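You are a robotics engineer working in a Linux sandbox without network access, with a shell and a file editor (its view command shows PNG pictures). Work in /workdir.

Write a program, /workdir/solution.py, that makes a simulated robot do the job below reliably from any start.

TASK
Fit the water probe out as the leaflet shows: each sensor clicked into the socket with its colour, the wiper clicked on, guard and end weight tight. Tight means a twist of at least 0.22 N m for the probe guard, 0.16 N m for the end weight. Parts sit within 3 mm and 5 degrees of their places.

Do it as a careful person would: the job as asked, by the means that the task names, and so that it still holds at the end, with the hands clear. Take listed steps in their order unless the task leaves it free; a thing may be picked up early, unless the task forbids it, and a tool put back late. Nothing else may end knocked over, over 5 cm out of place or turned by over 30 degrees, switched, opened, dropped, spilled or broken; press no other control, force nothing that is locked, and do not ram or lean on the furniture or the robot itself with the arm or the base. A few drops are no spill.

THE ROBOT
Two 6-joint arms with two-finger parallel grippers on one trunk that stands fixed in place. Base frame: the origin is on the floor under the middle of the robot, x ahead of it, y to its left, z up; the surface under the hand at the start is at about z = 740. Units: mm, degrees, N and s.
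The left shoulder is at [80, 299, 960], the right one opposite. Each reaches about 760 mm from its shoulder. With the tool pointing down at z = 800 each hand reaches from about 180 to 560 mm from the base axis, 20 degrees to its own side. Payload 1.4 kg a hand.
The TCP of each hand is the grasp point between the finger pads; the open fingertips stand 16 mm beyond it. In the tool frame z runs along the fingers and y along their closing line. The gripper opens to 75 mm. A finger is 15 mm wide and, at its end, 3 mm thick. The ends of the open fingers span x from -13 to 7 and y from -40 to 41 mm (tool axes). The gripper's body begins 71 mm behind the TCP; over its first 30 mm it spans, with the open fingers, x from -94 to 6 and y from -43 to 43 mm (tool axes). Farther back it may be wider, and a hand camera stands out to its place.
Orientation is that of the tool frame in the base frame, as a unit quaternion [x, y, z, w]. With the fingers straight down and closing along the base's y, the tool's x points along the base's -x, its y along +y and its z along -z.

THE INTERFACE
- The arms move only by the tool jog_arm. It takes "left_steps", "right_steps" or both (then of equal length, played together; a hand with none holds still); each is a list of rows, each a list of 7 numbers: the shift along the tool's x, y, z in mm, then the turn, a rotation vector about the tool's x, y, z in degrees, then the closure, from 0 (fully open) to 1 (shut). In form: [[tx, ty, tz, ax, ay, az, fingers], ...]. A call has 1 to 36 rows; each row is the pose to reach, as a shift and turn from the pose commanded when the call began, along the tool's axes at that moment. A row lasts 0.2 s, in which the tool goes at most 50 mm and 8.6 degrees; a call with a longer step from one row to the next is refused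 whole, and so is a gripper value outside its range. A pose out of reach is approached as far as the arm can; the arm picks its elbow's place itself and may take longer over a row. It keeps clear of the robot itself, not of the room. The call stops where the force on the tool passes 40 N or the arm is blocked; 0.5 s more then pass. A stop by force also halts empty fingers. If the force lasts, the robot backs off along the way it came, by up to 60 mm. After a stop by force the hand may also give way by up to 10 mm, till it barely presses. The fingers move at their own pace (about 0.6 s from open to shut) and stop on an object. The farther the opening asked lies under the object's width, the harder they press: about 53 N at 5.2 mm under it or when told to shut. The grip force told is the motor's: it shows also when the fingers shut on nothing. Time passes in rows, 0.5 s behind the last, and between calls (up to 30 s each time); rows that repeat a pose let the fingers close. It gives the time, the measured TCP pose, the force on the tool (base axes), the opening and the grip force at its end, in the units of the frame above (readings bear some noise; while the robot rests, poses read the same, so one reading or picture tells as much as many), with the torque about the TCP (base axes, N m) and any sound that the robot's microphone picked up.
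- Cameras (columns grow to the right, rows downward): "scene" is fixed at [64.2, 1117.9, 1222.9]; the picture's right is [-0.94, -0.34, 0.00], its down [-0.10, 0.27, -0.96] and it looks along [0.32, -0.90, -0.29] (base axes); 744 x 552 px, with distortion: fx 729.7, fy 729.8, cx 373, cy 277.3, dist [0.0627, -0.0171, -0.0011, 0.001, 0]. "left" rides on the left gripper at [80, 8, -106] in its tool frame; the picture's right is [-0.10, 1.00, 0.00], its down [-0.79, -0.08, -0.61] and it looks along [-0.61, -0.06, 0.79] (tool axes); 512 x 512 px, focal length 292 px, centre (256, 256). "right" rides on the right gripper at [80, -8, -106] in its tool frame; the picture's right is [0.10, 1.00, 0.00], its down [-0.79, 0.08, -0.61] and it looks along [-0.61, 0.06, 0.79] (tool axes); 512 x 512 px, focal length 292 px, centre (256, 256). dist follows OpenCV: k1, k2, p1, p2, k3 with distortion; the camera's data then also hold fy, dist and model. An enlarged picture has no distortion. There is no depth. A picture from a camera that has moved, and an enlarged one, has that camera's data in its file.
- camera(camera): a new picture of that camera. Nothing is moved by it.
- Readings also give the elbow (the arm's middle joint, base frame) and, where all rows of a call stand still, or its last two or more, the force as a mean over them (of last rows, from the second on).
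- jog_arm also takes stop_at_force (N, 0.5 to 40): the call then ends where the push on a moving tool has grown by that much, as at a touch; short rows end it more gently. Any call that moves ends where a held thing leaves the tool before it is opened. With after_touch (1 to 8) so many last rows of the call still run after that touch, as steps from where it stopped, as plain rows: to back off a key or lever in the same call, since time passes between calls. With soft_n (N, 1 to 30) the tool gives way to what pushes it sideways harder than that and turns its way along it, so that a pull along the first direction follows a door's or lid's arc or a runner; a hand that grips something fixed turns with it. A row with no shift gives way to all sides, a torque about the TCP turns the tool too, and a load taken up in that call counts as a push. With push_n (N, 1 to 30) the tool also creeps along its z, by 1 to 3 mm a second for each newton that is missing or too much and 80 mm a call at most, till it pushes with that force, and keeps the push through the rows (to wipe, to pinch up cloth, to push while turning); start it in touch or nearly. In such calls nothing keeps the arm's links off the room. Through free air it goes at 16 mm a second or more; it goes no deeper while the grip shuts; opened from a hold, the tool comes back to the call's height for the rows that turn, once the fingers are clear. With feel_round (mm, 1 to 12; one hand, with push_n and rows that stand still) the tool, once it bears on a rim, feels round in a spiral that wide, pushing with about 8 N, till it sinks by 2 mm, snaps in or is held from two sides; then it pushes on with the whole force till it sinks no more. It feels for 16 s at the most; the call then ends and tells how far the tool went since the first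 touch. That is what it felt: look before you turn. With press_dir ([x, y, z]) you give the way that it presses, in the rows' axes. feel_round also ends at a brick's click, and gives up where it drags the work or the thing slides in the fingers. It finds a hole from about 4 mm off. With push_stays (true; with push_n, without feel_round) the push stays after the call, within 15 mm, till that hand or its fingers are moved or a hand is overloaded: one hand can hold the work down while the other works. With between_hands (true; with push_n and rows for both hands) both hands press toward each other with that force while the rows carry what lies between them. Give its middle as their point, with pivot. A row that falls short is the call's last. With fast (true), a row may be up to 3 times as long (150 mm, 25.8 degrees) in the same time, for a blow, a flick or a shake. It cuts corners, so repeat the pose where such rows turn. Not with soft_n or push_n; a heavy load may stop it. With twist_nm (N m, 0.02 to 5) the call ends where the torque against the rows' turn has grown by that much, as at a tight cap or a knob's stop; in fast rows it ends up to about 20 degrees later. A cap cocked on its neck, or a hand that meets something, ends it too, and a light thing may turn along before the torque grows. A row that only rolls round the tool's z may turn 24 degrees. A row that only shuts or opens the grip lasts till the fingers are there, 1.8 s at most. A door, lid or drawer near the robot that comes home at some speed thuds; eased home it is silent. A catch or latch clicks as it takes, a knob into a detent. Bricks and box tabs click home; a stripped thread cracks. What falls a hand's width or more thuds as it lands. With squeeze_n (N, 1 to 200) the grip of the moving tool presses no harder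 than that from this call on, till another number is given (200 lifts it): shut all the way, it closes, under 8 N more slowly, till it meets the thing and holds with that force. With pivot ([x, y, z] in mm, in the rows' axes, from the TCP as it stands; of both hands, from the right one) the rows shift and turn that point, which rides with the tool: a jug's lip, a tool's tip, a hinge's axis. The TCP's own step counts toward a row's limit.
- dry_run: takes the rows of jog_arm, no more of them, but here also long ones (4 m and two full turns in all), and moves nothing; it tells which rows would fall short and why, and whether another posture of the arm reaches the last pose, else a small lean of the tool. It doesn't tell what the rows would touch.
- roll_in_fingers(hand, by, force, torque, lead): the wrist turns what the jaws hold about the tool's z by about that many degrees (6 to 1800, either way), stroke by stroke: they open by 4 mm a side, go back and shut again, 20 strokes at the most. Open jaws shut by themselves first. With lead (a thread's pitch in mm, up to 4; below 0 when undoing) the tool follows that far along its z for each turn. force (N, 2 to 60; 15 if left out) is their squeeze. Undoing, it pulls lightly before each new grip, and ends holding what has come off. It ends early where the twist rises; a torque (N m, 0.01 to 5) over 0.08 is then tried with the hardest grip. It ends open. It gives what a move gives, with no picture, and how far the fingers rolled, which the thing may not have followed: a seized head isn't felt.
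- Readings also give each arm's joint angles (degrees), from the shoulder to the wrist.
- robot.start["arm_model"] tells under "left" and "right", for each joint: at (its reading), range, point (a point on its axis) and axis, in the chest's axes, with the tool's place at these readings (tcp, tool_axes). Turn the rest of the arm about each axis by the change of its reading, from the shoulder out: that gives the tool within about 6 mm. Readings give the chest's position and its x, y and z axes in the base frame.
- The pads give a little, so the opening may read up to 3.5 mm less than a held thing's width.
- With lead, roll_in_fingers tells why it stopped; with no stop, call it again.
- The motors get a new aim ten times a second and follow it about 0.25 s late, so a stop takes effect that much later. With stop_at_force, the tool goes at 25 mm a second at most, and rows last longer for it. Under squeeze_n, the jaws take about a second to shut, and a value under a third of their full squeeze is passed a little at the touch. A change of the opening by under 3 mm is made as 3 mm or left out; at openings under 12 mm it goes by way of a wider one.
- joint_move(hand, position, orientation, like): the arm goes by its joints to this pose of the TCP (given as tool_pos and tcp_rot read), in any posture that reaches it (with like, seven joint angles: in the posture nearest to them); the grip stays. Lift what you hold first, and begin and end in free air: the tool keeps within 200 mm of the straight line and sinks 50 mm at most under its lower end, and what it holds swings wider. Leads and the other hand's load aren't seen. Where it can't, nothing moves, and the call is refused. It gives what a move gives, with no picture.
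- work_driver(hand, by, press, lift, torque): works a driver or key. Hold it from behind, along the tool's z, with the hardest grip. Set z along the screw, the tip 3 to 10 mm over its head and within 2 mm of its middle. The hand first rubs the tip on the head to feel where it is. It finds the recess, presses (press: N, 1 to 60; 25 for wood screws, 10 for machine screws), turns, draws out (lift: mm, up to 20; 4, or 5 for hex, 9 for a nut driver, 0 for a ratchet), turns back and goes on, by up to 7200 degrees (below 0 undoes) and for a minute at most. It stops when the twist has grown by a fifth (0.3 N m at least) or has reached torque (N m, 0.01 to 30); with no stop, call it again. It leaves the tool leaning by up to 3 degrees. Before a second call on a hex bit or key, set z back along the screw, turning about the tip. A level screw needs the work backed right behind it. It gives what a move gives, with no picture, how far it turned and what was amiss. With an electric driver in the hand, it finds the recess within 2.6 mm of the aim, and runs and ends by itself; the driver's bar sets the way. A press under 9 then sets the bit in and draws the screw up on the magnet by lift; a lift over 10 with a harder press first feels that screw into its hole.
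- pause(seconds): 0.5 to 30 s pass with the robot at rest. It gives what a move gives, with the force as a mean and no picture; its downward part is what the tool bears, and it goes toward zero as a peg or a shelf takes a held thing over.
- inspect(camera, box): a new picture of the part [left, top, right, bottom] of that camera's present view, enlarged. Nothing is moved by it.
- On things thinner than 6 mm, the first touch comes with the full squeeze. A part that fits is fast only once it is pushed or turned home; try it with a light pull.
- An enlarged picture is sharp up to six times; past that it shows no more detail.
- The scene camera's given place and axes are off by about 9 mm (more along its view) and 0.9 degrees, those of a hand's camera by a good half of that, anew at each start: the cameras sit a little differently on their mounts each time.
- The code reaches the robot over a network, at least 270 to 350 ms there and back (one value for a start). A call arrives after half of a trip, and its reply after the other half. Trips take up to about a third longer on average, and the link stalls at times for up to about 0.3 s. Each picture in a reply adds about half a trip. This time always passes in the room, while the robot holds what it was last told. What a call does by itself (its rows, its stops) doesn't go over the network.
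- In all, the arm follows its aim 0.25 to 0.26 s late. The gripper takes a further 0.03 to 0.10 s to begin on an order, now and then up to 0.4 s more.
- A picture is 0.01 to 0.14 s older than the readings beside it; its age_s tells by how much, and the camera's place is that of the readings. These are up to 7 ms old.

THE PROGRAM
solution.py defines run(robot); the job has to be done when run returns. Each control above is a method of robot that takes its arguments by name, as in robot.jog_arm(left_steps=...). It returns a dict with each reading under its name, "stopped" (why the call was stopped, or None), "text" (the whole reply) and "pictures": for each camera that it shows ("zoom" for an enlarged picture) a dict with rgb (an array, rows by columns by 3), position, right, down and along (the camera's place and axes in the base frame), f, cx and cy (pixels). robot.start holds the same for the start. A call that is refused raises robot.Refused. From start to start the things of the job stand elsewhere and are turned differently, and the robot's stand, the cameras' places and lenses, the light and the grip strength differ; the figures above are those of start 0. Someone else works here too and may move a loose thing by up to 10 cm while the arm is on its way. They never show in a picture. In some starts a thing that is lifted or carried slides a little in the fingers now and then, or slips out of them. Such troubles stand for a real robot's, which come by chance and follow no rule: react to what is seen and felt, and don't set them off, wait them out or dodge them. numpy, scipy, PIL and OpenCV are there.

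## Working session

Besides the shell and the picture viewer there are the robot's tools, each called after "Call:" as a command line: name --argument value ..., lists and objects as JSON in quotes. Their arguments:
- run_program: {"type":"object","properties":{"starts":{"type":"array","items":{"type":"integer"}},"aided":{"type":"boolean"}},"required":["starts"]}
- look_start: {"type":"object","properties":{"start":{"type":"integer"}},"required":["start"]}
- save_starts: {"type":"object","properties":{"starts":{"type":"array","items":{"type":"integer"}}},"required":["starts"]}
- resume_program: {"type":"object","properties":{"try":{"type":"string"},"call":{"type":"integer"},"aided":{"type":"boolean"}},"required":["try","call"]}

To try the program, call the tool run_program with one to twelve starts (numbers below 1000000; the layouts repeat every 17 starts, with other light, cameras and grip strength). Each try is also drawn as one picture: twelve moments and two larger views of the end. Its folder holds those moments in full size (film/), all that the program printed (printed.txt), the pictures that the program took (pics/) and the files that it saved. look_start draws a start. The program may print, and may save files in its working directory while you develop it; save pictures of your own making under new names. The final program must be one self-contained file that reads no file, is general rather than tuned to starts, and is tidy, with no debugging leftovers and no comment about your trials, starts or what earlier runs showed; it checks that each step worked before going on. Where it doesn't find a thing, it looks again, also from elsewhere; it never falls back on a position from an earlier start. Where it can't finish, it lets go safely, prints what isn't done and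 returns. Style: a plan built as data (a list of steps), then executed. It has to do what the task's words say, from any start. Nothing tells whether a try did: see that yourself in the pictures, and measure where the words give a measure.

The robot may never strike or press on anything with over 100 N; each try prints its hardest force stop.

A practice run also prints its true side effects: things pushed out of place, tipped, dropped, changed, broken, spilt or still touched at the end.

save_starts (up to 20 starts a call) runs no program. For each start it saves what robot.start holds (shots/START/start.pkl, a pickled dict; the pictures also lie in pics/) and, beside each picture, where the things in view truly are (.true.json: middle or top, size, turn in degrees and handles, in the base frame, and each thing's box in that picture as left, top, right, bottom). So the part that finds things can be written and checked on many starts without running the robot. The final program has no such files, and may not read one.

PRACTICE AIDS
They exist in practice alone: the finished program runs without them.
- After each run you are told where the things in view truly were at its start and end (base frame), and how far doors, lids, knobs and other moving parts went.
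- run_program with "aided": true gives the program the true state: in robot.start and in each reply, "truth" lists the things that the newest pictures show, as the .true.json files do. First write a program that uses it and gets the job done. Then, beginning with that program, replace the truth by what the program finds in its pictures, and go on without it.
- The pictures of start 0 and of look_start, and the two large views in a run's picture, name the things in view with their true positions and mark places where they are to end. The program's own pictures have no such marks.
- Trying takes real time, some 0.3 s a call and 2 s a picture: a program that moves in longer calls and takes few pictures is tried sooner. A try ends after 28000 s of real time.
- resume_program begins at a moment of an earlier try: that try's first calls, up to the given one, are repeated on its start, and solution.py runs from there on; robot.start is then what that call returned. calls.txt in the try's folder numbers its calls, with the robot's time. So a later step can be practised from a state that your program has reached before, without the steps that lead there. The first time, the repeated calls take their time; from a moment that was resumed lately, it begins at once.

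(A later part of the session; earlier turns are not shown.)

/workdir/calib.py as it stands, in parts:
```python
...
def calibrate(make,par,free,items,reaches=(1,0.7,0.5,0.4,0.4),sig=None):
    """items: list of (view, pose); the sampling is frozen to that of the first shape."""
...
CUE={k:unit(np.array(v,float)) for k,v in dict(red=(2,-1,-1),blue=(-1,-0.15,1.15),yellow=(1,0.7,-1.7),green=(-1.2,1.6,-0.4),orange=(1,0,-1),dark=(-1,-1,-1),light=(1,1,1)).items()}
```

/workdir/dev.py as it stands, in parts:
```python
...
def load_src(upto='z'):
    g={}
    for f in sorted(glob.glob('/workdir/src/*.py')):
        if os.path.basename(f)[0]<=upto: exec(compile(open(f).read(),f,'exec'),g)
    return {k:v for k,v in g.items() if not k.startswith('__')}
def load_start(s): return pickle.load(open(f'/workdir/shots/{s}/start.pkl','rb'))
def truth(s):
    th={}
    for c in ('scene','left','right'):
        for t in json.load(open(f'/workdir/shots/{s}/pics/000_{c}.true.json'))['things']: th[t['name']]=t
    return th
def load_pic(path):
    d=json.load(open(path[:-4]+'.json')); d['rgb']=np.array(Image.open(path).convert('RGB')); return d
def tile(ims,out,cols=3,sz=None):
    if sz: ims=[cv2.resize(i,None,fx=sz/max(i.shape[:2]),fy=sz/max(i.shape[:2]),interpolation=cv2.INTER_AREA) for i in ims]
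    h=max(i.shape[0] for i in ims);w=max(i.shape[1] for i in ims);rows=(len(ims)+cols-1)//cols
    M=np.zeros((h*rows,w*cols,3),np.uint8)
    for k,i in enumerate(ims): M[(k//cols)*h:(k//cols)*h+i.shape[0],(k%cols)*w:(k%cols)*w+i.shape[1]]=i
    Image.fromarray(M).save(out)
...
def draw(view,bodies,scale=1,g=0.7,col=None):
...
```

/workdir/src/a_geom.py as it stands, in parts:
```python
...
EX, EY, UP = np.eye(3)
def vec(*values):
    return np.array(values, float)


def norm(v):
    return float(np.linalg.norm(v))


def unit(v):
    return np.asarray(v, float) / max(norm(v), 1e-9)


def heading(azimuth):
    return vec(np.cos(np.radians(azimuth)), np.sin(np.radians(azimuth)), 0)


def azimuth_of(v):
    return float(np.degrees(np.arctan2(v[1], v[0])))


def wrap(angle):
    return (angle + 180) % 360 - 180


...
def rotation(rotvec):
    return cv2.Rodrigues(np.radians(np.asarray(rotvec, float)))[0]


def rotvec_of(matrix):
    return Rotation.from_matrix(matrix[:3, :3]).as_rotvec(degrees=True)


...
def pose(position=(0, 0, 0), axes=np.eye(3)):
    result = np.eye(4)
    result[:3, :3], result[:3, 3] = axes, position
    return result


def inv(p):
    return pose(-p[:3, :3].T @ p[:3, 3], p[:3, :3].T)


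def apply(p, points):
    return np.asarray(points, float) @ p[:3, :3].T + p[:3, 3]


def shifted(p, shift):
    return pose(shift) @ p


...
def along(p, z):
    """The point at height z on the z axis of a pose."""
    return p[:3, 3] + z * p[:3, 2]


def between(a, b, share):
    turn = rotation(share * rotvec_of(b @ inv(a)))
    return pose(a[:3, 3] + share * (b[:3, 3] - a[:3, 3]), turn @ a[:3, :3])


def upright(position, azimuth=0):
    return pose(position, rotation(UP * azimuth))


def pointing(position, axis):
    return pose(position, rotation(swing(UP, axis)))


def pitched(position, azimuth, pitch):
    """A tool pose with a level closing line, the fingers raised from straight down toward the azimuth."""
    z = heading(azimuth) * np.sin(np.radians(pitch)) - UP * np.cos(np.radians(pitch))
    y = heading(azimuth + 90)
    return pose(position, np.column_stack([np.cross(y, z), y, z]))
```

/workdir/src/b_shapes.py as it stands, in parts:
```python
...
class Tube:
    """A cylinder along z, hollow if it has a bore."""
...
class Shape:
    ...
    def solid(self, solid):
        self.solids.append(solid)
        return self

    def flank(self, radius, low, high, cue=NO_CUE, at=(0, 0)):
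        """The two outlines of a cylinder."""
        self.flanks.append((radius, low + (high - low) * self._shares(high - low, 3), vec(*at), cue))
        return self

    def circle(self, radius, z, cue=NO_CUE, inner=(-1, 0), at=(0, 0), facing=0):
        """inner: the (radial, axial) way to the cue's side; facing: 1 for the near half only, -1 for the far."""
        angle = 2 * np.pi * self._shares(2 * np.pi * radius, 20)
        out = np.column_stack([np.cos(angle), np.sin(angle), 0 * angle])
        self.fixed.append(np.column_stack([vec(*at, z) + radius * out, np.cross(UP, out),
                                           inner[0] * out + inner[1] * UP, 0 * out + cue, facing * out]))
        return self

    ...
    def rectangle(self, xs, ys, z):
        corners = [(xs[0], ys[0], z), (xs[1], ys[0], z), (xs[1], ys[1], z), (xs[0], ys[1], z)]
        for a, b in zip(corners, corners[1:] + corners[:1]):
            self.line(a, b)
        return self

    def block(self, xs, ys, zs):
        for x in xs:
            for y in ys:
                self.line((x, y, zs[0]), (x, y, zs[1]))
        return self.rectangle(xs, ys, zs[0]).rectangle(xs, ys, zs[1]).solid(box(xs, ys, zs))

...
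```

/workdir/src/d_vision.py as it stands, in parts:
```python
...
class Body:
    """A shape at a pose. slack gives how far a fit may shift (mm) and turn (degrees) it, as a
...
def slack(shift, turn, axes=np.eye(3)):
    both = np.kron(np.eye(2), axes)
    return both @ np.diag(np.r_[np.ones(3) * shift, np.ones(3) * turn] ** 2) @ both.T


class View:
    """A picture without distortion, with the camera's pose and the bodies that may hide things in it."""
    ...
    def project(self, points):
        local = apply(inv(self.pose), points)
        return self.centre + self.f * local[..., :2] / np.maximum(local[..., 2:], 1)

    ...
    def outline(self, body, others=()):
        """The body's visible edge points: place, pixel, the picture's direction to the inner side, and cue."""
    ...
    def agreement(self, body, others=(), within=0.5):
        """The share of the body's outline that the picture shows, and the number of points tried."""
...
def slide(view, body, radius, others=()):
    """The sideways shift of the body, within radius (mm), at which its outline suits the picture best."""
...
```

View /workdir/tmp/a.png

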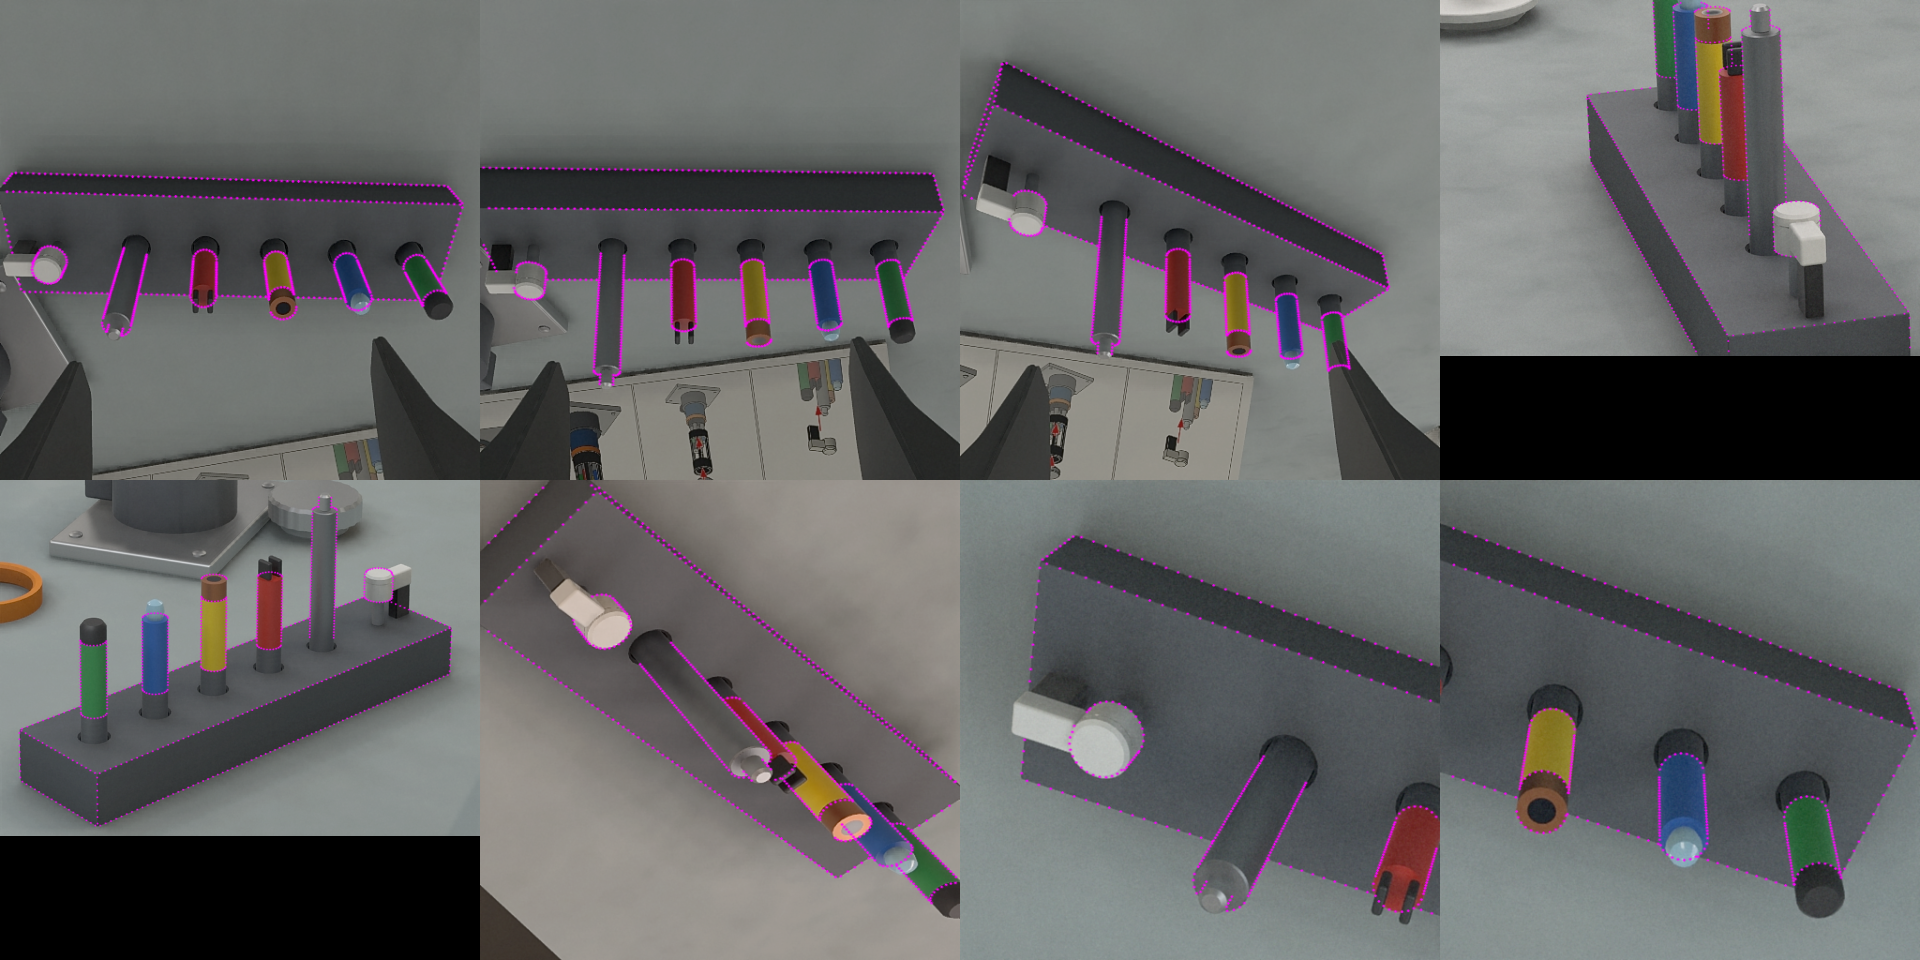

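```bash
cd /workdir; cat > cal_guard.py <<'EOF'
from calib import *
D=CUE['dark']
def make(p):
    s=Shape()
    s.flank(p['r'],1,p['z1']-1,D).flank(p['r'],p['z2']+1,p['L']-1,D)
    s.circle(p['r'],0,D,(-1,1)).circle(p['r'],p['z1'],D,(-1,-1)).circle(p['r'],p['z2'],D,(-1,1)).circle(p['r'],p['L'],D,(-1,-1))
    s.circle(p['b0'],0,inner=(1,0)).circle(p['b1'],p['z1'],inner=(1,0)).circle(p['b2'],p['z2'],inner=(1,0)).circle(p['b3'],p['L'],inner=(1,0))
    s.solid(Tube(p['r'],0,p['z1'],bore=max(p['b0'],p['b1']))).solid(Tube(p['r'],p['z2'],p['L'],bore=max(p['b2'],p['b3'])))
    return s
par=dict(r=29,L=132,z1=30,z2=96,b0=25.5,b1=25,b2=25,b3=21)
items=[]
for f,st in [('runs/004_start7/pics/%03d_zoom.png'%k,7) for k in (15,19,23,8)]+[('runs/002_start0/pics/%03d_zoom.png'%k,0) for k in (8,11)]:
    v=View(load_pic(f)); t=truth(st)['probe guard']; best=None
    for yaw in (t['yaw'],t['yaw']+180):
        b=Body(make(par),pointing(t['centre']-66*heading(yaw),heading(yaw)),slack(20,5))
        b.pose=shifted(b.pose,slide(v,b,35)); fit([v],[b],(8,6,5,4,3,3,2,2,1.5,1)); a=v.agreement(b); print(f,yaw,a)
        if best is None or a>best[0]: best=(a,b.pose)
    items.append((v,best[1]))
par2,poses=calibrate(make,par,[k for k in par if k!='L'],items,(4,4,3,3,2,2,1,1,.7,.5,.4,.4))
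ims=[draw(v,[Body(make(par2),p)],g=.55) for (v,_),p in zip(items,poses)]
def mw(p):
    s=Shape(); s.flank(p['r'],p['z0']+1,p['z1']-1).circle(p['r'],p['z0'],inner=(-1,1)).circle(p['r'],p['z1'],facing=-1).circle(p['rt'],21).solid(Tube(p['r'],p['z0'],p['z1'])).solid(Tube(p['rt'],p['z1'],21))
    s.circle(p['rs'],p['zs']).solid(Tube(p['rs'],p['zs'],p['z0']))
    return s
def mr(p):
    O=CUE['orange']
    s=Shape(); s.flank(30,1,p['h']-1,O).circle(30,0,O,(-1,1),facing=1).circle(30,p['h'],O,(-1,-1),facing=-1).circle(p['b'],p['z0'],O,(1,1),facing=-1).circle(p['b'],p['z1'],O,(1,-1),facing=1).circle(p['bt'],p['h'],facing=-1).solid(Tube(30,0,p['h'],bore=p['bt']))
    return s
for mk,par,name,fs,fixed in ((mw,dict(r=27.5,z0=8,z1=19,rt=25.5,rs=19,zs=0),'end weight',[('runs/004_start7/pics/009_zoom.png',7)]+[('runs/002_start0/pics/%03d_zoom.png'%k,0) for k in (6,9,15)],'r'),(mr,dict(h=11,b=25,z0=1,z1=10,bt=26.5),'bumper ring',[('runs/004_start7/pics/001_zoom.png',7),('runs/003_start0/pics/009_left.png',0)],'h')):
    items=[]
    for f,st in fs:
        v=View(load_pic(f)); t=truth(st)[name]
        b=Body(mk(par),upright([*t['centre'][:2],740]),slack(20,2)); b.pose=shifted(b.pose,slide(v,b,30)); fit([v],[b],(5,4,3,3,2,2,1.5,1)); items.append((v,b.pose))
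    par2,poses=calibrate(mk,par,[k for k in par if k!=fixed],items,(2,2,1,1,.7,.5,.4,.4))
    ims+=[draw(v,[Body(mk(par2),p)]) for (v,_),p in zip(items,poses)]
tile(ims,'tmp/a.png',4,480)
EOF
python3 cal_guard.py
```

```text
runs/004_start7/pics/015_zoom.png 77.0 (0.3274478330658106, 623)
runs/004_start7/pics/015_zoom.png 257.0 (0.4911591355599214, 509)
runs/004_start7/pics/019_zoom.png 77.0 (0.4805389221556886, 668)
runs/004_start7/pics/019_zoom.png 257.0 (0.5052950075642966, 661)
runs/004_start7/pics/023_zoom.png 77.0 (0.38675213675213677, 468)
runs/004_start7/pics/023_zoom.png 257.0 (0.4758842443729904, 622)
runs/004_start7/pics/008_zoom.png 77.0 (0.38375350140056025, 357)
runs/004_start7/pics/008_zoom.png 257.0 (0.47093023255813954, 344)
runs/002_start0/pics/008_zoom.png -101.0 (0.5281899109792285, 674)
runs/002_start0/pics/008_zoom.png 79.0 (0.500763358778626, 655)
runs/002_start0/pics/011_zoom.png -101.0 (0.403035413153457, 593)
runs/002_start0/pics/011_zoom.png 79.0 (0.41836734693877553, 588)
{'r': 28.84, 'L': 132.0, 'z1': 31.89, 'z2': 94.41, 'b0': 26.38, 'b1': 25.01, 'b2': 27.99, 'b3': 26.32}
{'r': 27.5, 'z0': 8.58, 'z1': 18.29, 'rt': 25.44, 'rs': 19.93, 'zs': 1.5}
{'h': 11.0, 'b': 25.35, 'z0': 0.98, 'z1': 9.85, 'bt': 26.58}
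```

View /workdir/tmp/a.png

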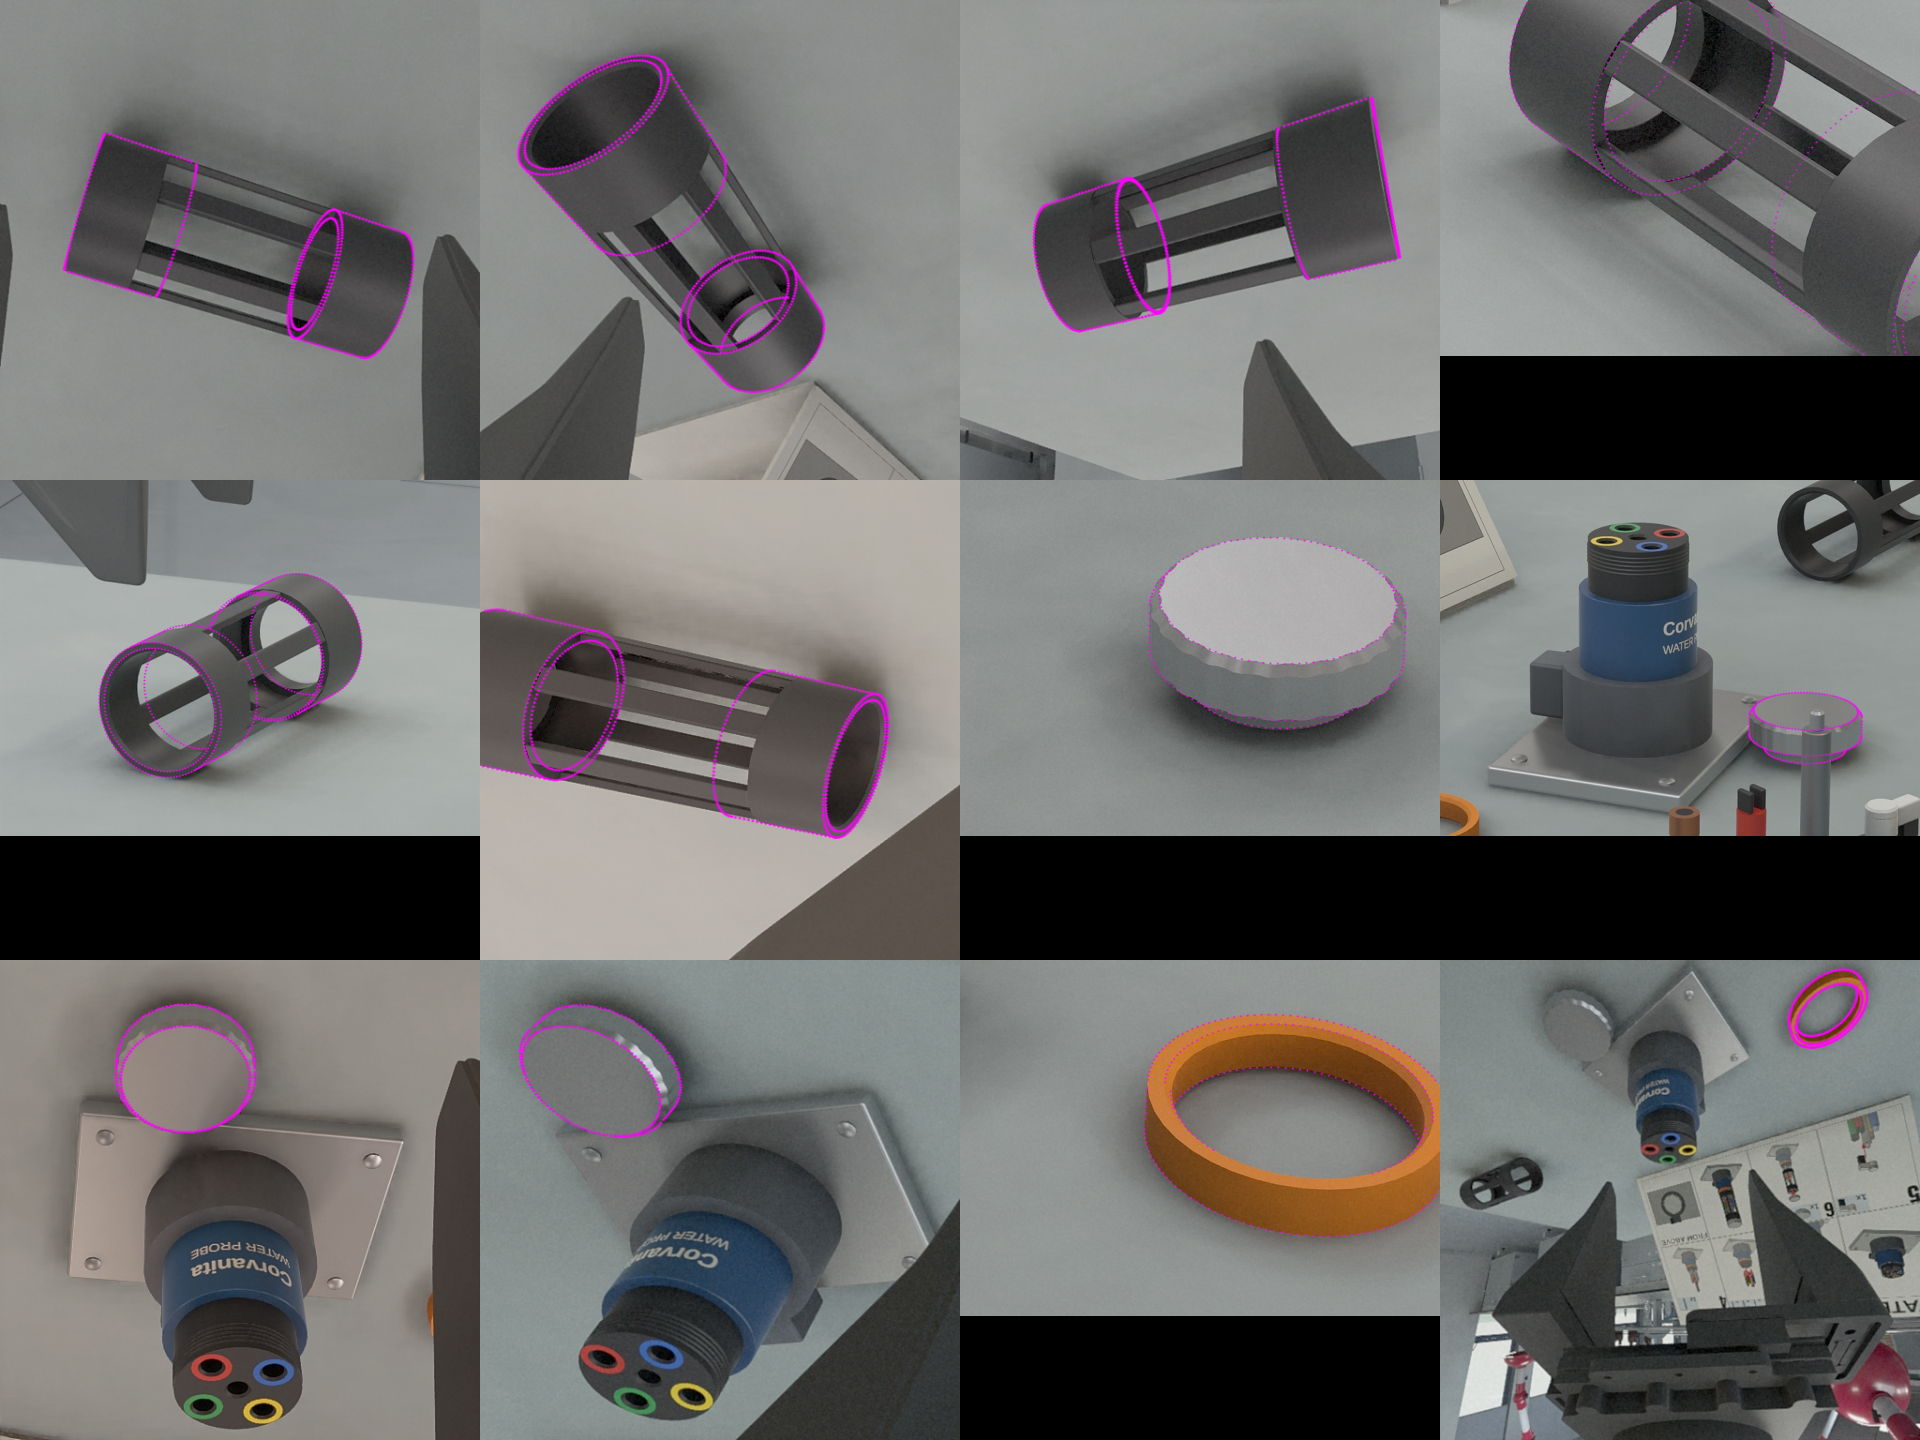

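```bash
cd /workdir; python3 - <<'EOF'
from calib import *
D=CUE['dark']
def make(p):
    s=Shape()
    s.flank(p['r'],1,p['z1']-1,D).flank(p['r'],p['z2']+1,p['L']-1,D)
    s.circle(p['r'],0,D,(-1,1)).circle(p['r'],p['z1'],D,(-1,-1)).circle(p['r'],p['z2'],D,(-1,1)).circle(p['r'],p['L'],D,(-1,-1))
    s.solid(Tube(p['r'],0,p['z1'],bore=25)).solid(Tube(p['r'],p['z2'],p['L'],bore=25))
    return s
par=dict(r=29,L=132,z1=28,z2=100)
items=[]
for f,st,flip in [('runs/004_start7/pics/%03d_zoom.png'%k,7,0) for k in (15,19,23,8)]+[('runs/002_start0/pics/%03d_zoom.png'%k,0,0) for k in (8,11)]:
    v=View(load_pic(f)); t=truth(st)['probe guard']; best=None
    for yaw in (t['yaw'],t['yaw']+180):
        b=Body(make(par),pointing(t['centre']-66*heading(yaw),heading(yaw)),slack(20,5))
        b.pose=shifted(b.pose,slide(v,b,35)); fit([v],[b],(8,6,5,4,3,3,2,2,1.5,1)); a=v.agreement(b); print(f,yaw,a)
        if best is None or a>best[0]: best=(a,b.pose)
    items.append((v,best[1]))
par2,poses=calibrate(make,par,[k for k in par if k!='L'],items,(4,4,3,3,2,2,1,1,.7,.5,.4,.4))
ims=[]
for (v,_),p in zip(items,poses):
    b=Body(make(par2),p); v.rgb=np.clip(v.rgb*2.2,0,255).astype(np.uint8)
    im=draw(v,[b],g=1); u=v.project(along(p,132)); cv2.putText(im,'top',(int(u[0]),int(u[1])),0,0.7,(255,0,0),2); ims.append(im)
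tile(ims,'tmp/a.png',3,600)
EOF
```

```text
runs/004_start7/pics/015_zoom.png 77.0 (0.601123595505618, 356)
runs/004_start7/pics/015_zoom.png 257.0 (0.5539568345323741, 417)
runs/004_start7/pics/019_zoom.png 77.0 (0.7027649769585254, 434)
runs/004_start7/pics/019_zoom.png 257.0 (0.5671296296296297, 432)
runs/004_start7/pics/023_zoom.png 77.0 (0.6004728132387707, 423)
runs/004_start7/pics/023_zoom.png 257.0 (0.46875, 416)
runs/004_start7/pics/008_zoom.png 77.0 (0.6431924882629108, 213)
runs/004_start7/pics/008_zoom.png 257.0 (0.3938053097345133, 226)
runs/002_start0/pics/008_zoom.png -101.0 (0.7699757869249395, 413)
runs/002_start0/pics/008_zoom.png 79.0 (0.6121951219512195, 410)
runs/002_start0/pics/011_zoom.png -101.0 (0.5447368421052632, 380)
runs/002_start0/pics/011_zoom.png 79.0 (0.4595300261096606, 383)
{'r': 28.86, 'L': 132.0, 'z1': 25.95, 'z2': 100.09}
```

View /workdir/tmp/a.png

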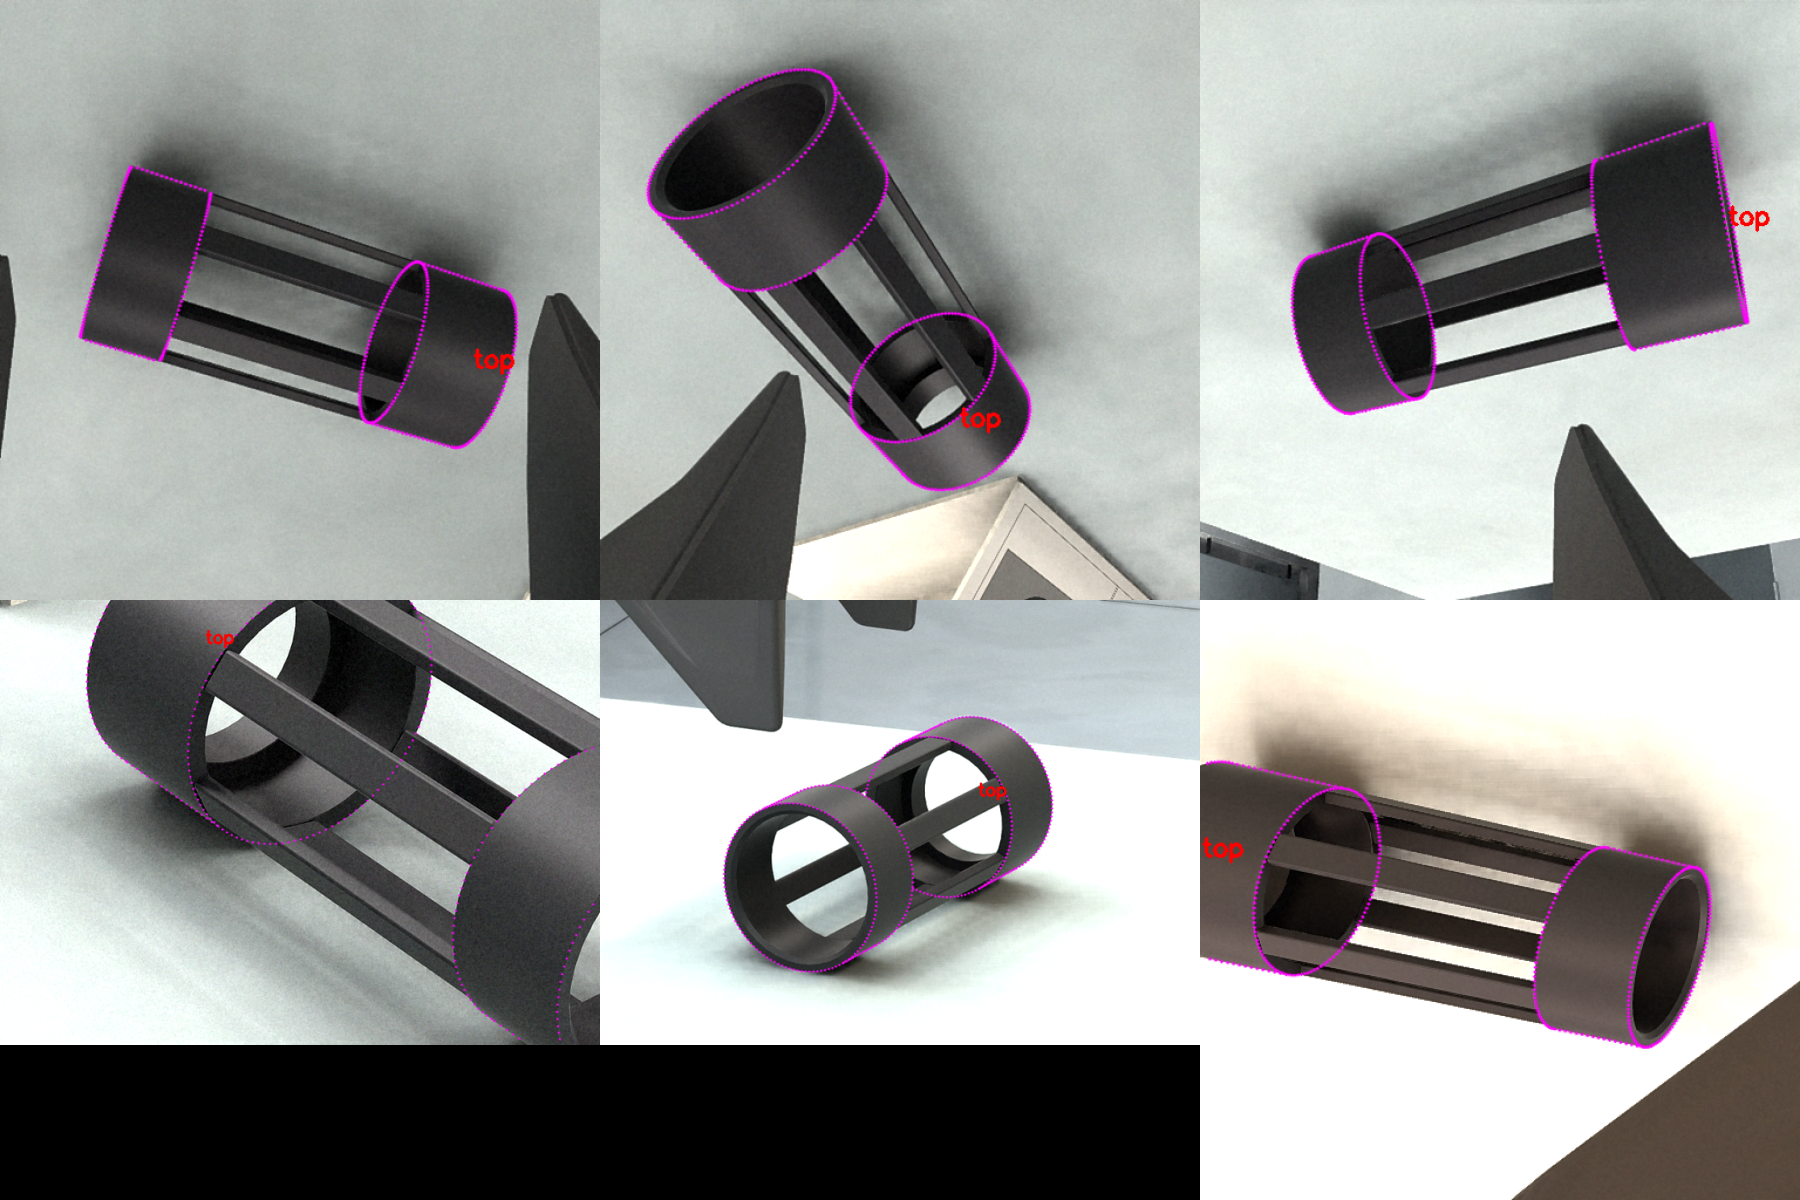

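```bash
cd /workdir; python3 - <<'EOF'
from dev import *
globals().update(load_src('d'))
L=pickle.load(open('runs/003_start0/log.pkl','rb'))
for tag,r,c in L[:7]: print(tag,type(r['pictures']),{k:list(v.keys()) for k,v in r['pictures'].items()})
print(list(L[2][1].keys())); print([t for t in L[-1][1]['truth'] if 'leaf' in t['name']])
for h in('left','right'):
    M=[]
    for s in range(17):
        d=load_start(s); T=pose(d[h+'_tool_pos'],Rotation.from_quat(d[h+'_tcp_rot']).as_matrix())
        M.append(inv(T)@View(d['pictures'][h]).pose)
    np.set_printoptions(precision=4)
    print(np.mean(M,0)); print(rotvec_of(np.mean(M,0)))
print(load_start(0)['pictures']['left']['position'],load_start(0)['pictures']['left']['right'])
EOF
```

```text
grip <class 'dict'> {'zoom': ['position', 'right', 'down', 'along', 'f', 'cx', 'cy', 'age_s', 'rgb']}
 <class 'dict'> {}
p10 <class 'dict'> {}
 <class 'dict'> {'left': ['position', 'right', 'down', 'along', 'f', 'cx', 'cy', 'age_s', 'rgb']}
probe <class 'dict'> {'zoom': ['position', 'right', 'down', 'along', 'f', 'cx', 'cy', 'age_s', 'rgb']}
grip <class 'dict'> {'zoom': ['position', 'right', 'down', 'along', 'f', 'cx', 'cy', 'age_s', 'rgb']}
p30 <class 'dict'> {}
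['stopped', 'text', 't', 'left_tool_pos', 'left_tcp_rot', 'left_wrist_force', 'left_wrist_torque', 'left_finger_gap', 'left_finger_force', 'left_joint angles', 'left_elbow', 'right_tool_pos', 'right_tcp_rot', 'right_wrist_force', 'right_wrist_torque', 'right_finger_gap', 'right_finger_force', 'right_joint angles', 'right_elbow', "left joints allow a turn about the tool's z of", 'chest position', 'chest axes', 'truth', 'pictures']
[{'name': 'probe leaflet', 'centre': [806.0, -15.0, 873.0], 'size': [420.0, 193.0, 265.0], 'yaw': -101.0, 'tilt': 0, 'foot_top_z': [740.0, 1005.0]}]
[[  -0.0977   -0.7869   -0.6093   79.5655]
 [   0.9952   -0.0775   -0.0595    7.7998]
 [  -0.0004   -0.6122    0.7907 -105.6447]
 [   0.        0.        0.        1.    ]]
[-28.463  -31.3618  91.7846]
[[   0.0971   -0.7868   -0.6095   79.5407]
 [   0.9953    0.0767    0.0596   -7.5879]
 [  -0.0002   -0.6124    0.7906 -104.8476]
 [   0.        0.        0.        1.    ]]
[-30.5875 -27.732   81.1167]
[ 247.6  292.3 1115.8] [0.101  0.9948 0.004 ]
```

```bash
cd /workdir; cat > src/c_parts.py <<'EOF'

# ------------------------------------------------------------------ the kit
# Every part has its origin at the foot of its axis, with z up as it is fitted.

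TABLE = 740.0
CUES = {"red": unit((2, -1, -1)), "blue": unit((-1, -0.15, 1.15)), "yellow": unit((1, 0.7, -1.7)),
        "green": unit((-1.2, 1.6, -0.4)), "orange": unit((1, 0, -1))}
DARK, LIGHT = unit((-1, -1, -1)), unit((1, 1, 1))
COLOURS = ("blue", "red", "green", "yellow")
PROBE_HEIGHT = 110.0
SOCKETS = [16.6 * heading(45 + 90 * k)[:2] for k in range(4)]
HOLDER_SLOTS = (-94, -58, -22, 14, 50, 90)


def probe_shape(colours=COLOURS):
    """The probe in its clamp; the origin is the middle of the face with the sockets."""
    shape = Shape()
    for colour, at in zip(colours, SOCKETS):
        shape.circle(7.77, 0, CUES[colour], (-1, 0), at).circle(4.8, 0, CUES[colour], (1, 0), at)
    shape.flank(24.5, -23, -12, DARK).circle(24.55, -0.15, DARK, facing=-1).solid(Tube(24.5, -25, -0.3))
    shape.circle(24.5, -25.05, CUES["blue"], (1, -1), facing=1)
    shape.flank(29, -63, -27, CUES["blue"]).circle(29, -64.4, CUES["blue"], (-1, 1), facing=1)
    shape.flank(37.1, -100, -66).circle(37.1, -100.7, facing=1)
    shape.solid(Tube(29, -64.4, -25)).solid(Tube(37.1, -100.7, -64.4)).solid(box((-25, 12), (-58, -30), (-95, -64)))
    return shape.rectangle((-69.3, 69.3), (-49.7, 49.7), -100.7).solid(box((-69.3, 69.3), (-49.7, 49.7), (-110, -100.7)))


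def holder_shape():
    return Shape().block((-115, 115), (-28, 28), (0, 25.7))


def sensor_shape(colour):
    shape, cue = Shape(1.0), CUES[colour]
    shape.flank(5.9, 35, 68, cue).circle(5.9, 33.8, cue, (-1, 1), facing=1).flank(5.9, 23, 33)
    if colour in ("green", "yellow"):
        shape.circle(5.9, 69.2, cue, (0, -1), facing=1).flank(5.9, 70, 75).solid(Tube(5.9, 69, 78))
    else:
        shape.circle(5.9, 68.9, cue, (-1, -1), facing=-1).solid(Tube(4.2, 69, 78))
    return shape.solid(Tube(5.9, 14, 69))


def shaft_shape():
    shape = Shape(1.0).flank(5.95, 24, 92).circle(5.95, 93.5, facing=-1).flank(3, 95, 100)
    return shape.solid(Tube(5.95, 14, 93.5)).solid(Tube(3, 93.5, 102))


def brush_shape():
    shape = Shape(1.0).flank(7.05, 15, 27, LIGHT).circle(7.05, 14.7, LIGHT, (-1, 1), facing=1)
    shape.circle(6.55, 27.4, LIGHT, (-1, -1), facing=-1).solid(Tube(7.05, 14.7, 27.4))
    return shape.solid(box((0, 21), (-4, 4), (18, 26))).solid(box((12, 21), (-2.5, 2.5), (0, 18)))


def ring_shape():
    shape, cue = Shape(), CUES["orange"]
    shape.flank(30, 1, 10, cue).circle(30, 0, cue, (-1, 1), facing=1).circle(30, 11, cue, (-1, -1), facing=-1)
    shape.circle(25.3, 1, cue, (1, 1), facing=-1).circle(25.3, 9.9, cue, (1, -1), facing=1)
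    return shape.solid(Tube(30, 0, 11, bore=26.5))


def guard_shape():
    shape = Shape()
    for low, high, bore in ((0, 26, 25), (100, 132, 21)):
        shape.flank(28.9, low + 1, high - 1, DARK).solid(Tube(28.9, low, high, bore=bore))
        shape.circle(28.9, low, DARK, (-1, 1)).circle(28.9, high, DARK, (-1, -1))
    return shape


def weight_shape():
    shape = Shape().flank(27.5, 9.5, 17.5).circle(27.5, 8.6, inner=(-1, 1)).circle(27.5, 18.3, facing=-1)
    shape.circle(25.4, 21).circle(19.9, 1.5)
    return shape.solid(Tube(27.5, 8.6, 18.3)).solid(Tube(25.4, 18.3, 21)).solid(Tube(19.9, 1.5, 8.6))

EOF
cat > src/e_arm.py <<'EOF'

# ------------------------------------------------------------------ arms

UPPER_ARM, FOREARM, WRIST_LINK = 264.0, 252.2, 74.0
WRIST_IN_TOOL = vec(-44, 0, -166)
CAMERA_IN_TOOL = vec(80, 0, -105)


def arm_base(side):
    return vec(60, 300 * side, 960)


def arm_posture(side, tool):
    """How many degrees the joints keep from their limits at this tool pose (below 0: out of reach),
    and the places of elbow, wrist pitch joint and wrist."""
    wrist = apply(tool, WRIST_IN_TOOL)
    azimuth = azimuth_of(wrist - arm_base(side))
    out, across = heading(azimuth), heading(azimuth + 90)
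    fingers = tool[:3, 2]
    yaw = np.degrees(np.arcsin(np.clip(fingers @ across, -1, 1)))
    link = unit(fingers - (fingers @ across) * across)
    level_x = np.cross(across, link)
    roll = np.degrees(np.arctan2(np.cross(level_x, tool[:3, 0]) @ fingers, level_x @ tool[:3, 0]))
    shoulder, joint = arm_base(side) + 20 * out, wrist - WRIST_LINK * link
    span, rise = (joint - shoulder) @ out, (joint - shoulder)[2]
    cosine = (span ** 2 + rise ** 2 - UPPER_ARM ** 2 - FOREARM ** 2) / (2 * UPPER_ARM * FOREARM)
    bend = np.arccos(np.clip(cosine, -1, 1))
    lean = np.arctan2(span, rise) - np.arctan2(FOREARM * np.sin(bend), UPPER_ARM + FOREARM * np.cos(bend))
    elbow = shoulder + UPPER_ARM * (out * np.sin(lean) + UP * np.cos(lean))
    bend, lean = np.degrees([bend, lean])
    pitch = wrap(np.degrees(np.arctan2(link @ out, link[2])) - lean - bend - 13.76)
    spare = min(bend - 12, 150 - bend, 88 - abs(pitch), 88 - abs(yaw), 118 - abs(roll), lean + 45,
                120 - abs(azimuth), 1000 * (1 - cosine) - 12)
    return spare, (elbow, joint, wrist)


class Hand:
    """One arm with its gripper and camera. Poses are as the motors read them."""

    def __init__(self, link, name):
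        self.link, self.name, self.side = link, name, 1 if name == "left" else -1
        self.aim, self.closure, self.mount = self.tool, 0.0, np.eye(4)

    def read(self, key):
        return self.link.reading[f"{self.name}_{key}"]

    @property
    def tool(self):
        return pose(self.read("tool_pos"), Rotation.from_quat(self.read("tcp_rot")).as_matrix())

    @property
    def gap(self):
        return self.read("finger_gap")

    @property
    def force(self):
        return vec(*self.read("wrist_force"))

    def rows(self, goals, stride, turn):
        path, here = [], self.aim
        for goal in goals:
            count = max(1, int(np.ceil(max(norm(goal[:3, 3] - here[:3, 3]) / stride,
                                           norm(rotvec_of(goal @ inv(here))) / turn))))
            path += [between(here, goal, (k + 1) / count) for k in range(count)]
            here = goal
        return path

    def send(self, path, **options):
        """One call through these poses. Returns why it stopped, or None."""
        steps = [inv(self.aim) @ goal for goal in path]
        rows = [[float(x) for x in (*step[:3, 3], *rotvec_of(step), self.closure)] for step in steps]
        reply = self.link.call("jog_arm", **{f"{self.name}_steps": rows}, **options)
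        self.aim = path[-1]
        return reply["stopped"]

    def move(self, *goals, stride=30, turn=7, rest=0, **options):
        path = self.rows(goals, stride, turn)
        path += path[-1:] * rest
        for first in range(0, len(path), 36):
            stopped = self.send(path[first:first + 36], **options)
            if stopped:
                self.aim = self.tool
                return stopped
        return None

    def set_gap(self, gap, **options):
        self.closure = float(np.clip(1 - gap / 75, 0, 1))
        return self.move(self.aim, rest=1, **options)

    def view(self, around=None, border=8):
        """A picture from this hand, enlarged to the given points if any."""
        if around is None:
            view = View(self.link.call("camera", camera=self.name)["pictures"][self.name])
        else:
            view = self.link.zoom(self.name, self.lens(), around, border)
        view.pose = self.tool @ self.mount @ inv(self.tool) @ view.pose
        return view

    def lens(self):
        """The start picture's camera, put where the camera is now."""
        view = copy.copy(self.link.first_views[self.name])
        view.pose = self.tool @ self.mount @ self.link.first_mounts[self.name]
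        return view


class Link:
    """The robot's interface, with its latest readings."""

    def __init__(self, robot):
        self.robot, self.reading = robot, robot.start
        self.first_views = {name: View(picture) for name, picture in robot.start["pictures"].items()}
        self.hands = [Hand(self, name) for name in ("left", "right")]
        self.first_mounts = {hand.name: inv(hand.tool) @ self.first_views[hand.name].pose for hand in self.hands}

    def call(self, control, **arguments):
        reply = getattr(self.robot, control)(**arguments)
        if "left_tool_pos" in reply:
            self.reading = reply
        return reply

    def zoom(self, camera, lens, around, border):
        pixels = lens.project(around).reshape(-1, 2)
        low, high = (np.clip(end, 0, lens.size) for end in (pixels.min(0) - border, pixels.max(0) + border))
        half = lens.size / 2 * np.clip(((high - low) / lens.size).max(), 1 / 6, 1)
        middle = np.clip((low + high) / 2, half, lens.size - half)
        window = [int(round(x)) for x in (*(middle - half), *(middle + half))]
        return View(self.call("inspect", camera=camera, box=window)["pictures"]["zoom"])

EOF
sed -i '1s/^/import copy\n\n/' src/a_geom.py
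cat > devhooks.py <<'EOF'

# ---- development hooks (not part of the final program)
import pickle, os, sys, time as _time, traceback
np.set_printoptions(precision=2,suppress=True,linewidth=220)
_say=open('say.txt','a',buffering=1); LOG=[]; _N=[0]; _LAST={}
def say(*a): print(f'[{_N[0]}]',*a,file=_say)
_call0=Link.call
def _call(self,control,**arguments):
    try: r=_call0(self,control,**arguments)
    except Exception as e:
        say('REFUSED',control,e); raise
    _N[0]+=1
    if 'truth' in r: _LAST['truth']={t['name']:t for t in r['truth']}
    if control in('jog_arm','pause','joint_move','roll_in_fingers'):
        h=[x for x in self.hands if x.name+'_steps' in arguments or arguments.get('hand')==x.name]
        extra=[l for l in r['text'].split('\n') if not l.startswith(('left_','right_','chest','t:','left joints','right joints'))]
        for x in h[:2] or self.hands[:1]:
            rows=arguments.get(x.name+'_steps'); e=''
            if rows:
                g=x.aim@pose(rows[-1][:3],rotation(rows[-1][3:6])); e=f"n{len(rows)} err {x.tool[:3,3]-g[:3,3]} {rotvec_of(x.tool@inv(g))}"
            say(f"  {x.name[0]} t{r['t']} {x.tool[:3,3]} {e} F{r[x.name+'_wrist_force']} T{r[x.name+'_wrist_torque']} gap {x.gap}/{r[x.name+'_finger_force']}",{k:(np.round(v,2).tolist()) for k,v in arguments.items() if not k.endswith('_steps') and k!='hand'} or '',' | '.join(extra))
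    return r
Link.call=_call
def dump(tag,view,bodies=(),g=0.7):
    im=(255*(view.rgb/255.)**g).astype(np.uint8)
    cols=[(255,0,255),(0,255,255),(255,255,0),(255,128,0),(0,255,0),(255,255,255),(255,0,0)]
    for k,b in enumerate(bodies):
        for p in view.outline(b,bodies)[1]: cv2.circle(im,(int(p[0]*8+.5),int(p[1]*8+.5)),5,cols[k%7],-1,cv2.LINE_AA,3)
    cv2.putText(im,f'{_N[0]} {tag}',(4,16),0,0.5,(255,255,0),1)
    os.makedirs('dbg',exist_ok=True); cv2.imwrite(f'dbg/{_N[0]:04d}_{tag}.jpg',im[...,::-1],[1,88])
def keep(tag,view,**kw):
    LOG.append(dict(tag=tag,n=_N[0],rgb=view.rgb,pose=view.pose.copy(),f=view.f,centre=view.centre,**kw))
def save_log(): pickle.dump(LOG,open('log.pkl','wb'))
EOF
cat >> dev.py <<'EOF'
def as_view(V,e):
    P=e['pose']; return V(dict(rgb=e['rgb'],f=e['f'],cx=e['centre'][0]+.5,cy=e['centre'][1]+.5,position=P[:3,3],right=P[:3,0],down=P[:3,1],along=P[:3,2]))
def lastrun(): return sorted(glob.glob('/workdir/runs/*'))[-1]
EOF
cat > exp3.py <<'EOF'
def run(robot):
    L=Link(robot); left,right=L.hands
    for h in L.hands:
        say(h.name,arm_posture(h.side,h.tool),h.read('elbow'))
        h.move(pitched([260,300*h.side,1000],0,-10))
        for gap in (75,56,30,12,0):
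            h.set_gap(gap); v=h.view([apply(h.tool,[0,y,z]) for y in(-gap/2-8,gap/2+8) for z in (-40,25)]); keep('fing',v,hand=h.name,tool=h.tool,gap=h.gap)
        h.set_gap(75); h.move(pitched([300,300*h.side,1000],0,0))
    sc=L.first_views['scene']
    guess={0:[512,12],7:[507,8],8:[490,-5],9:[480,135],2:[570,5]}
    T={t['name']:t for t in robot.start['truth']}
    key={-117:0,-108:7,-94:8,-129:9}[int(T['green oxygen sensor']['yaw'])]
    P=vec(*guess[key],850)
    rng=np.random.default_rng(0)
    for h in L.hands:
        probe=Body(probe_shape(),upright(P,90),slack(15,4)); az0=azimuth_of(P-arm_base(h.side))
        for daz,pitch,back,z in [(0,20,90,930),(0,45,30,930),(0,45,30,900),(0,45,30,960),(0,45,0,930),(0,60,10,930),(0,80,20,960),(30,60,20,930),(-30,60,20,930),(-50,60,20,930),(50,60,20,930),(0,45,80,1000),(0,30,130,930),(0,45,30,930)]:
            g=pitched(P-back*heading(az0+daz)+UP*(z-850),az0+daz,pitch)
            if arm_posture(h.side,g)[0]<3: say('skip',daz,pitch); continue
            h.move(g)
            v=h.view([apply(probe.pose,[x,y,z]) for x in(-30,30) for y in(-30,30) for z in(0,-70)])
            probe.pose=shifted(probe.pose,slide(v,probe,20)); fit([v],[probe],(5,4,3,2,1.5,1,.6,.4,.3))
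            say('probe',daz,pitch,probe.pose[:3,3],rotvec_of(probe.pose@upright([0,0,0],-90)),v.agreement(probe)); dump('probe',v,[probe])
            keep('probe',v,hand=h.name,tool=h.tool,q=h.read('joint angles'),probe=probe.pose.copy())
        h.move(pitched([300,300*h.side,1000],0,0))
    save_log()
EOF
cat > mk.sh <<'EOF'
#!/bin/bash
# mk.sh upto exp.py
cd /workdir; cat src/[a-$1]_*.py devhooks.py $2 > solution.py; python3 -m py_compile solution.py
EOF
chmod +x mk.sh; ./mk.sh e exp3.py
```

```text
(no output)
```

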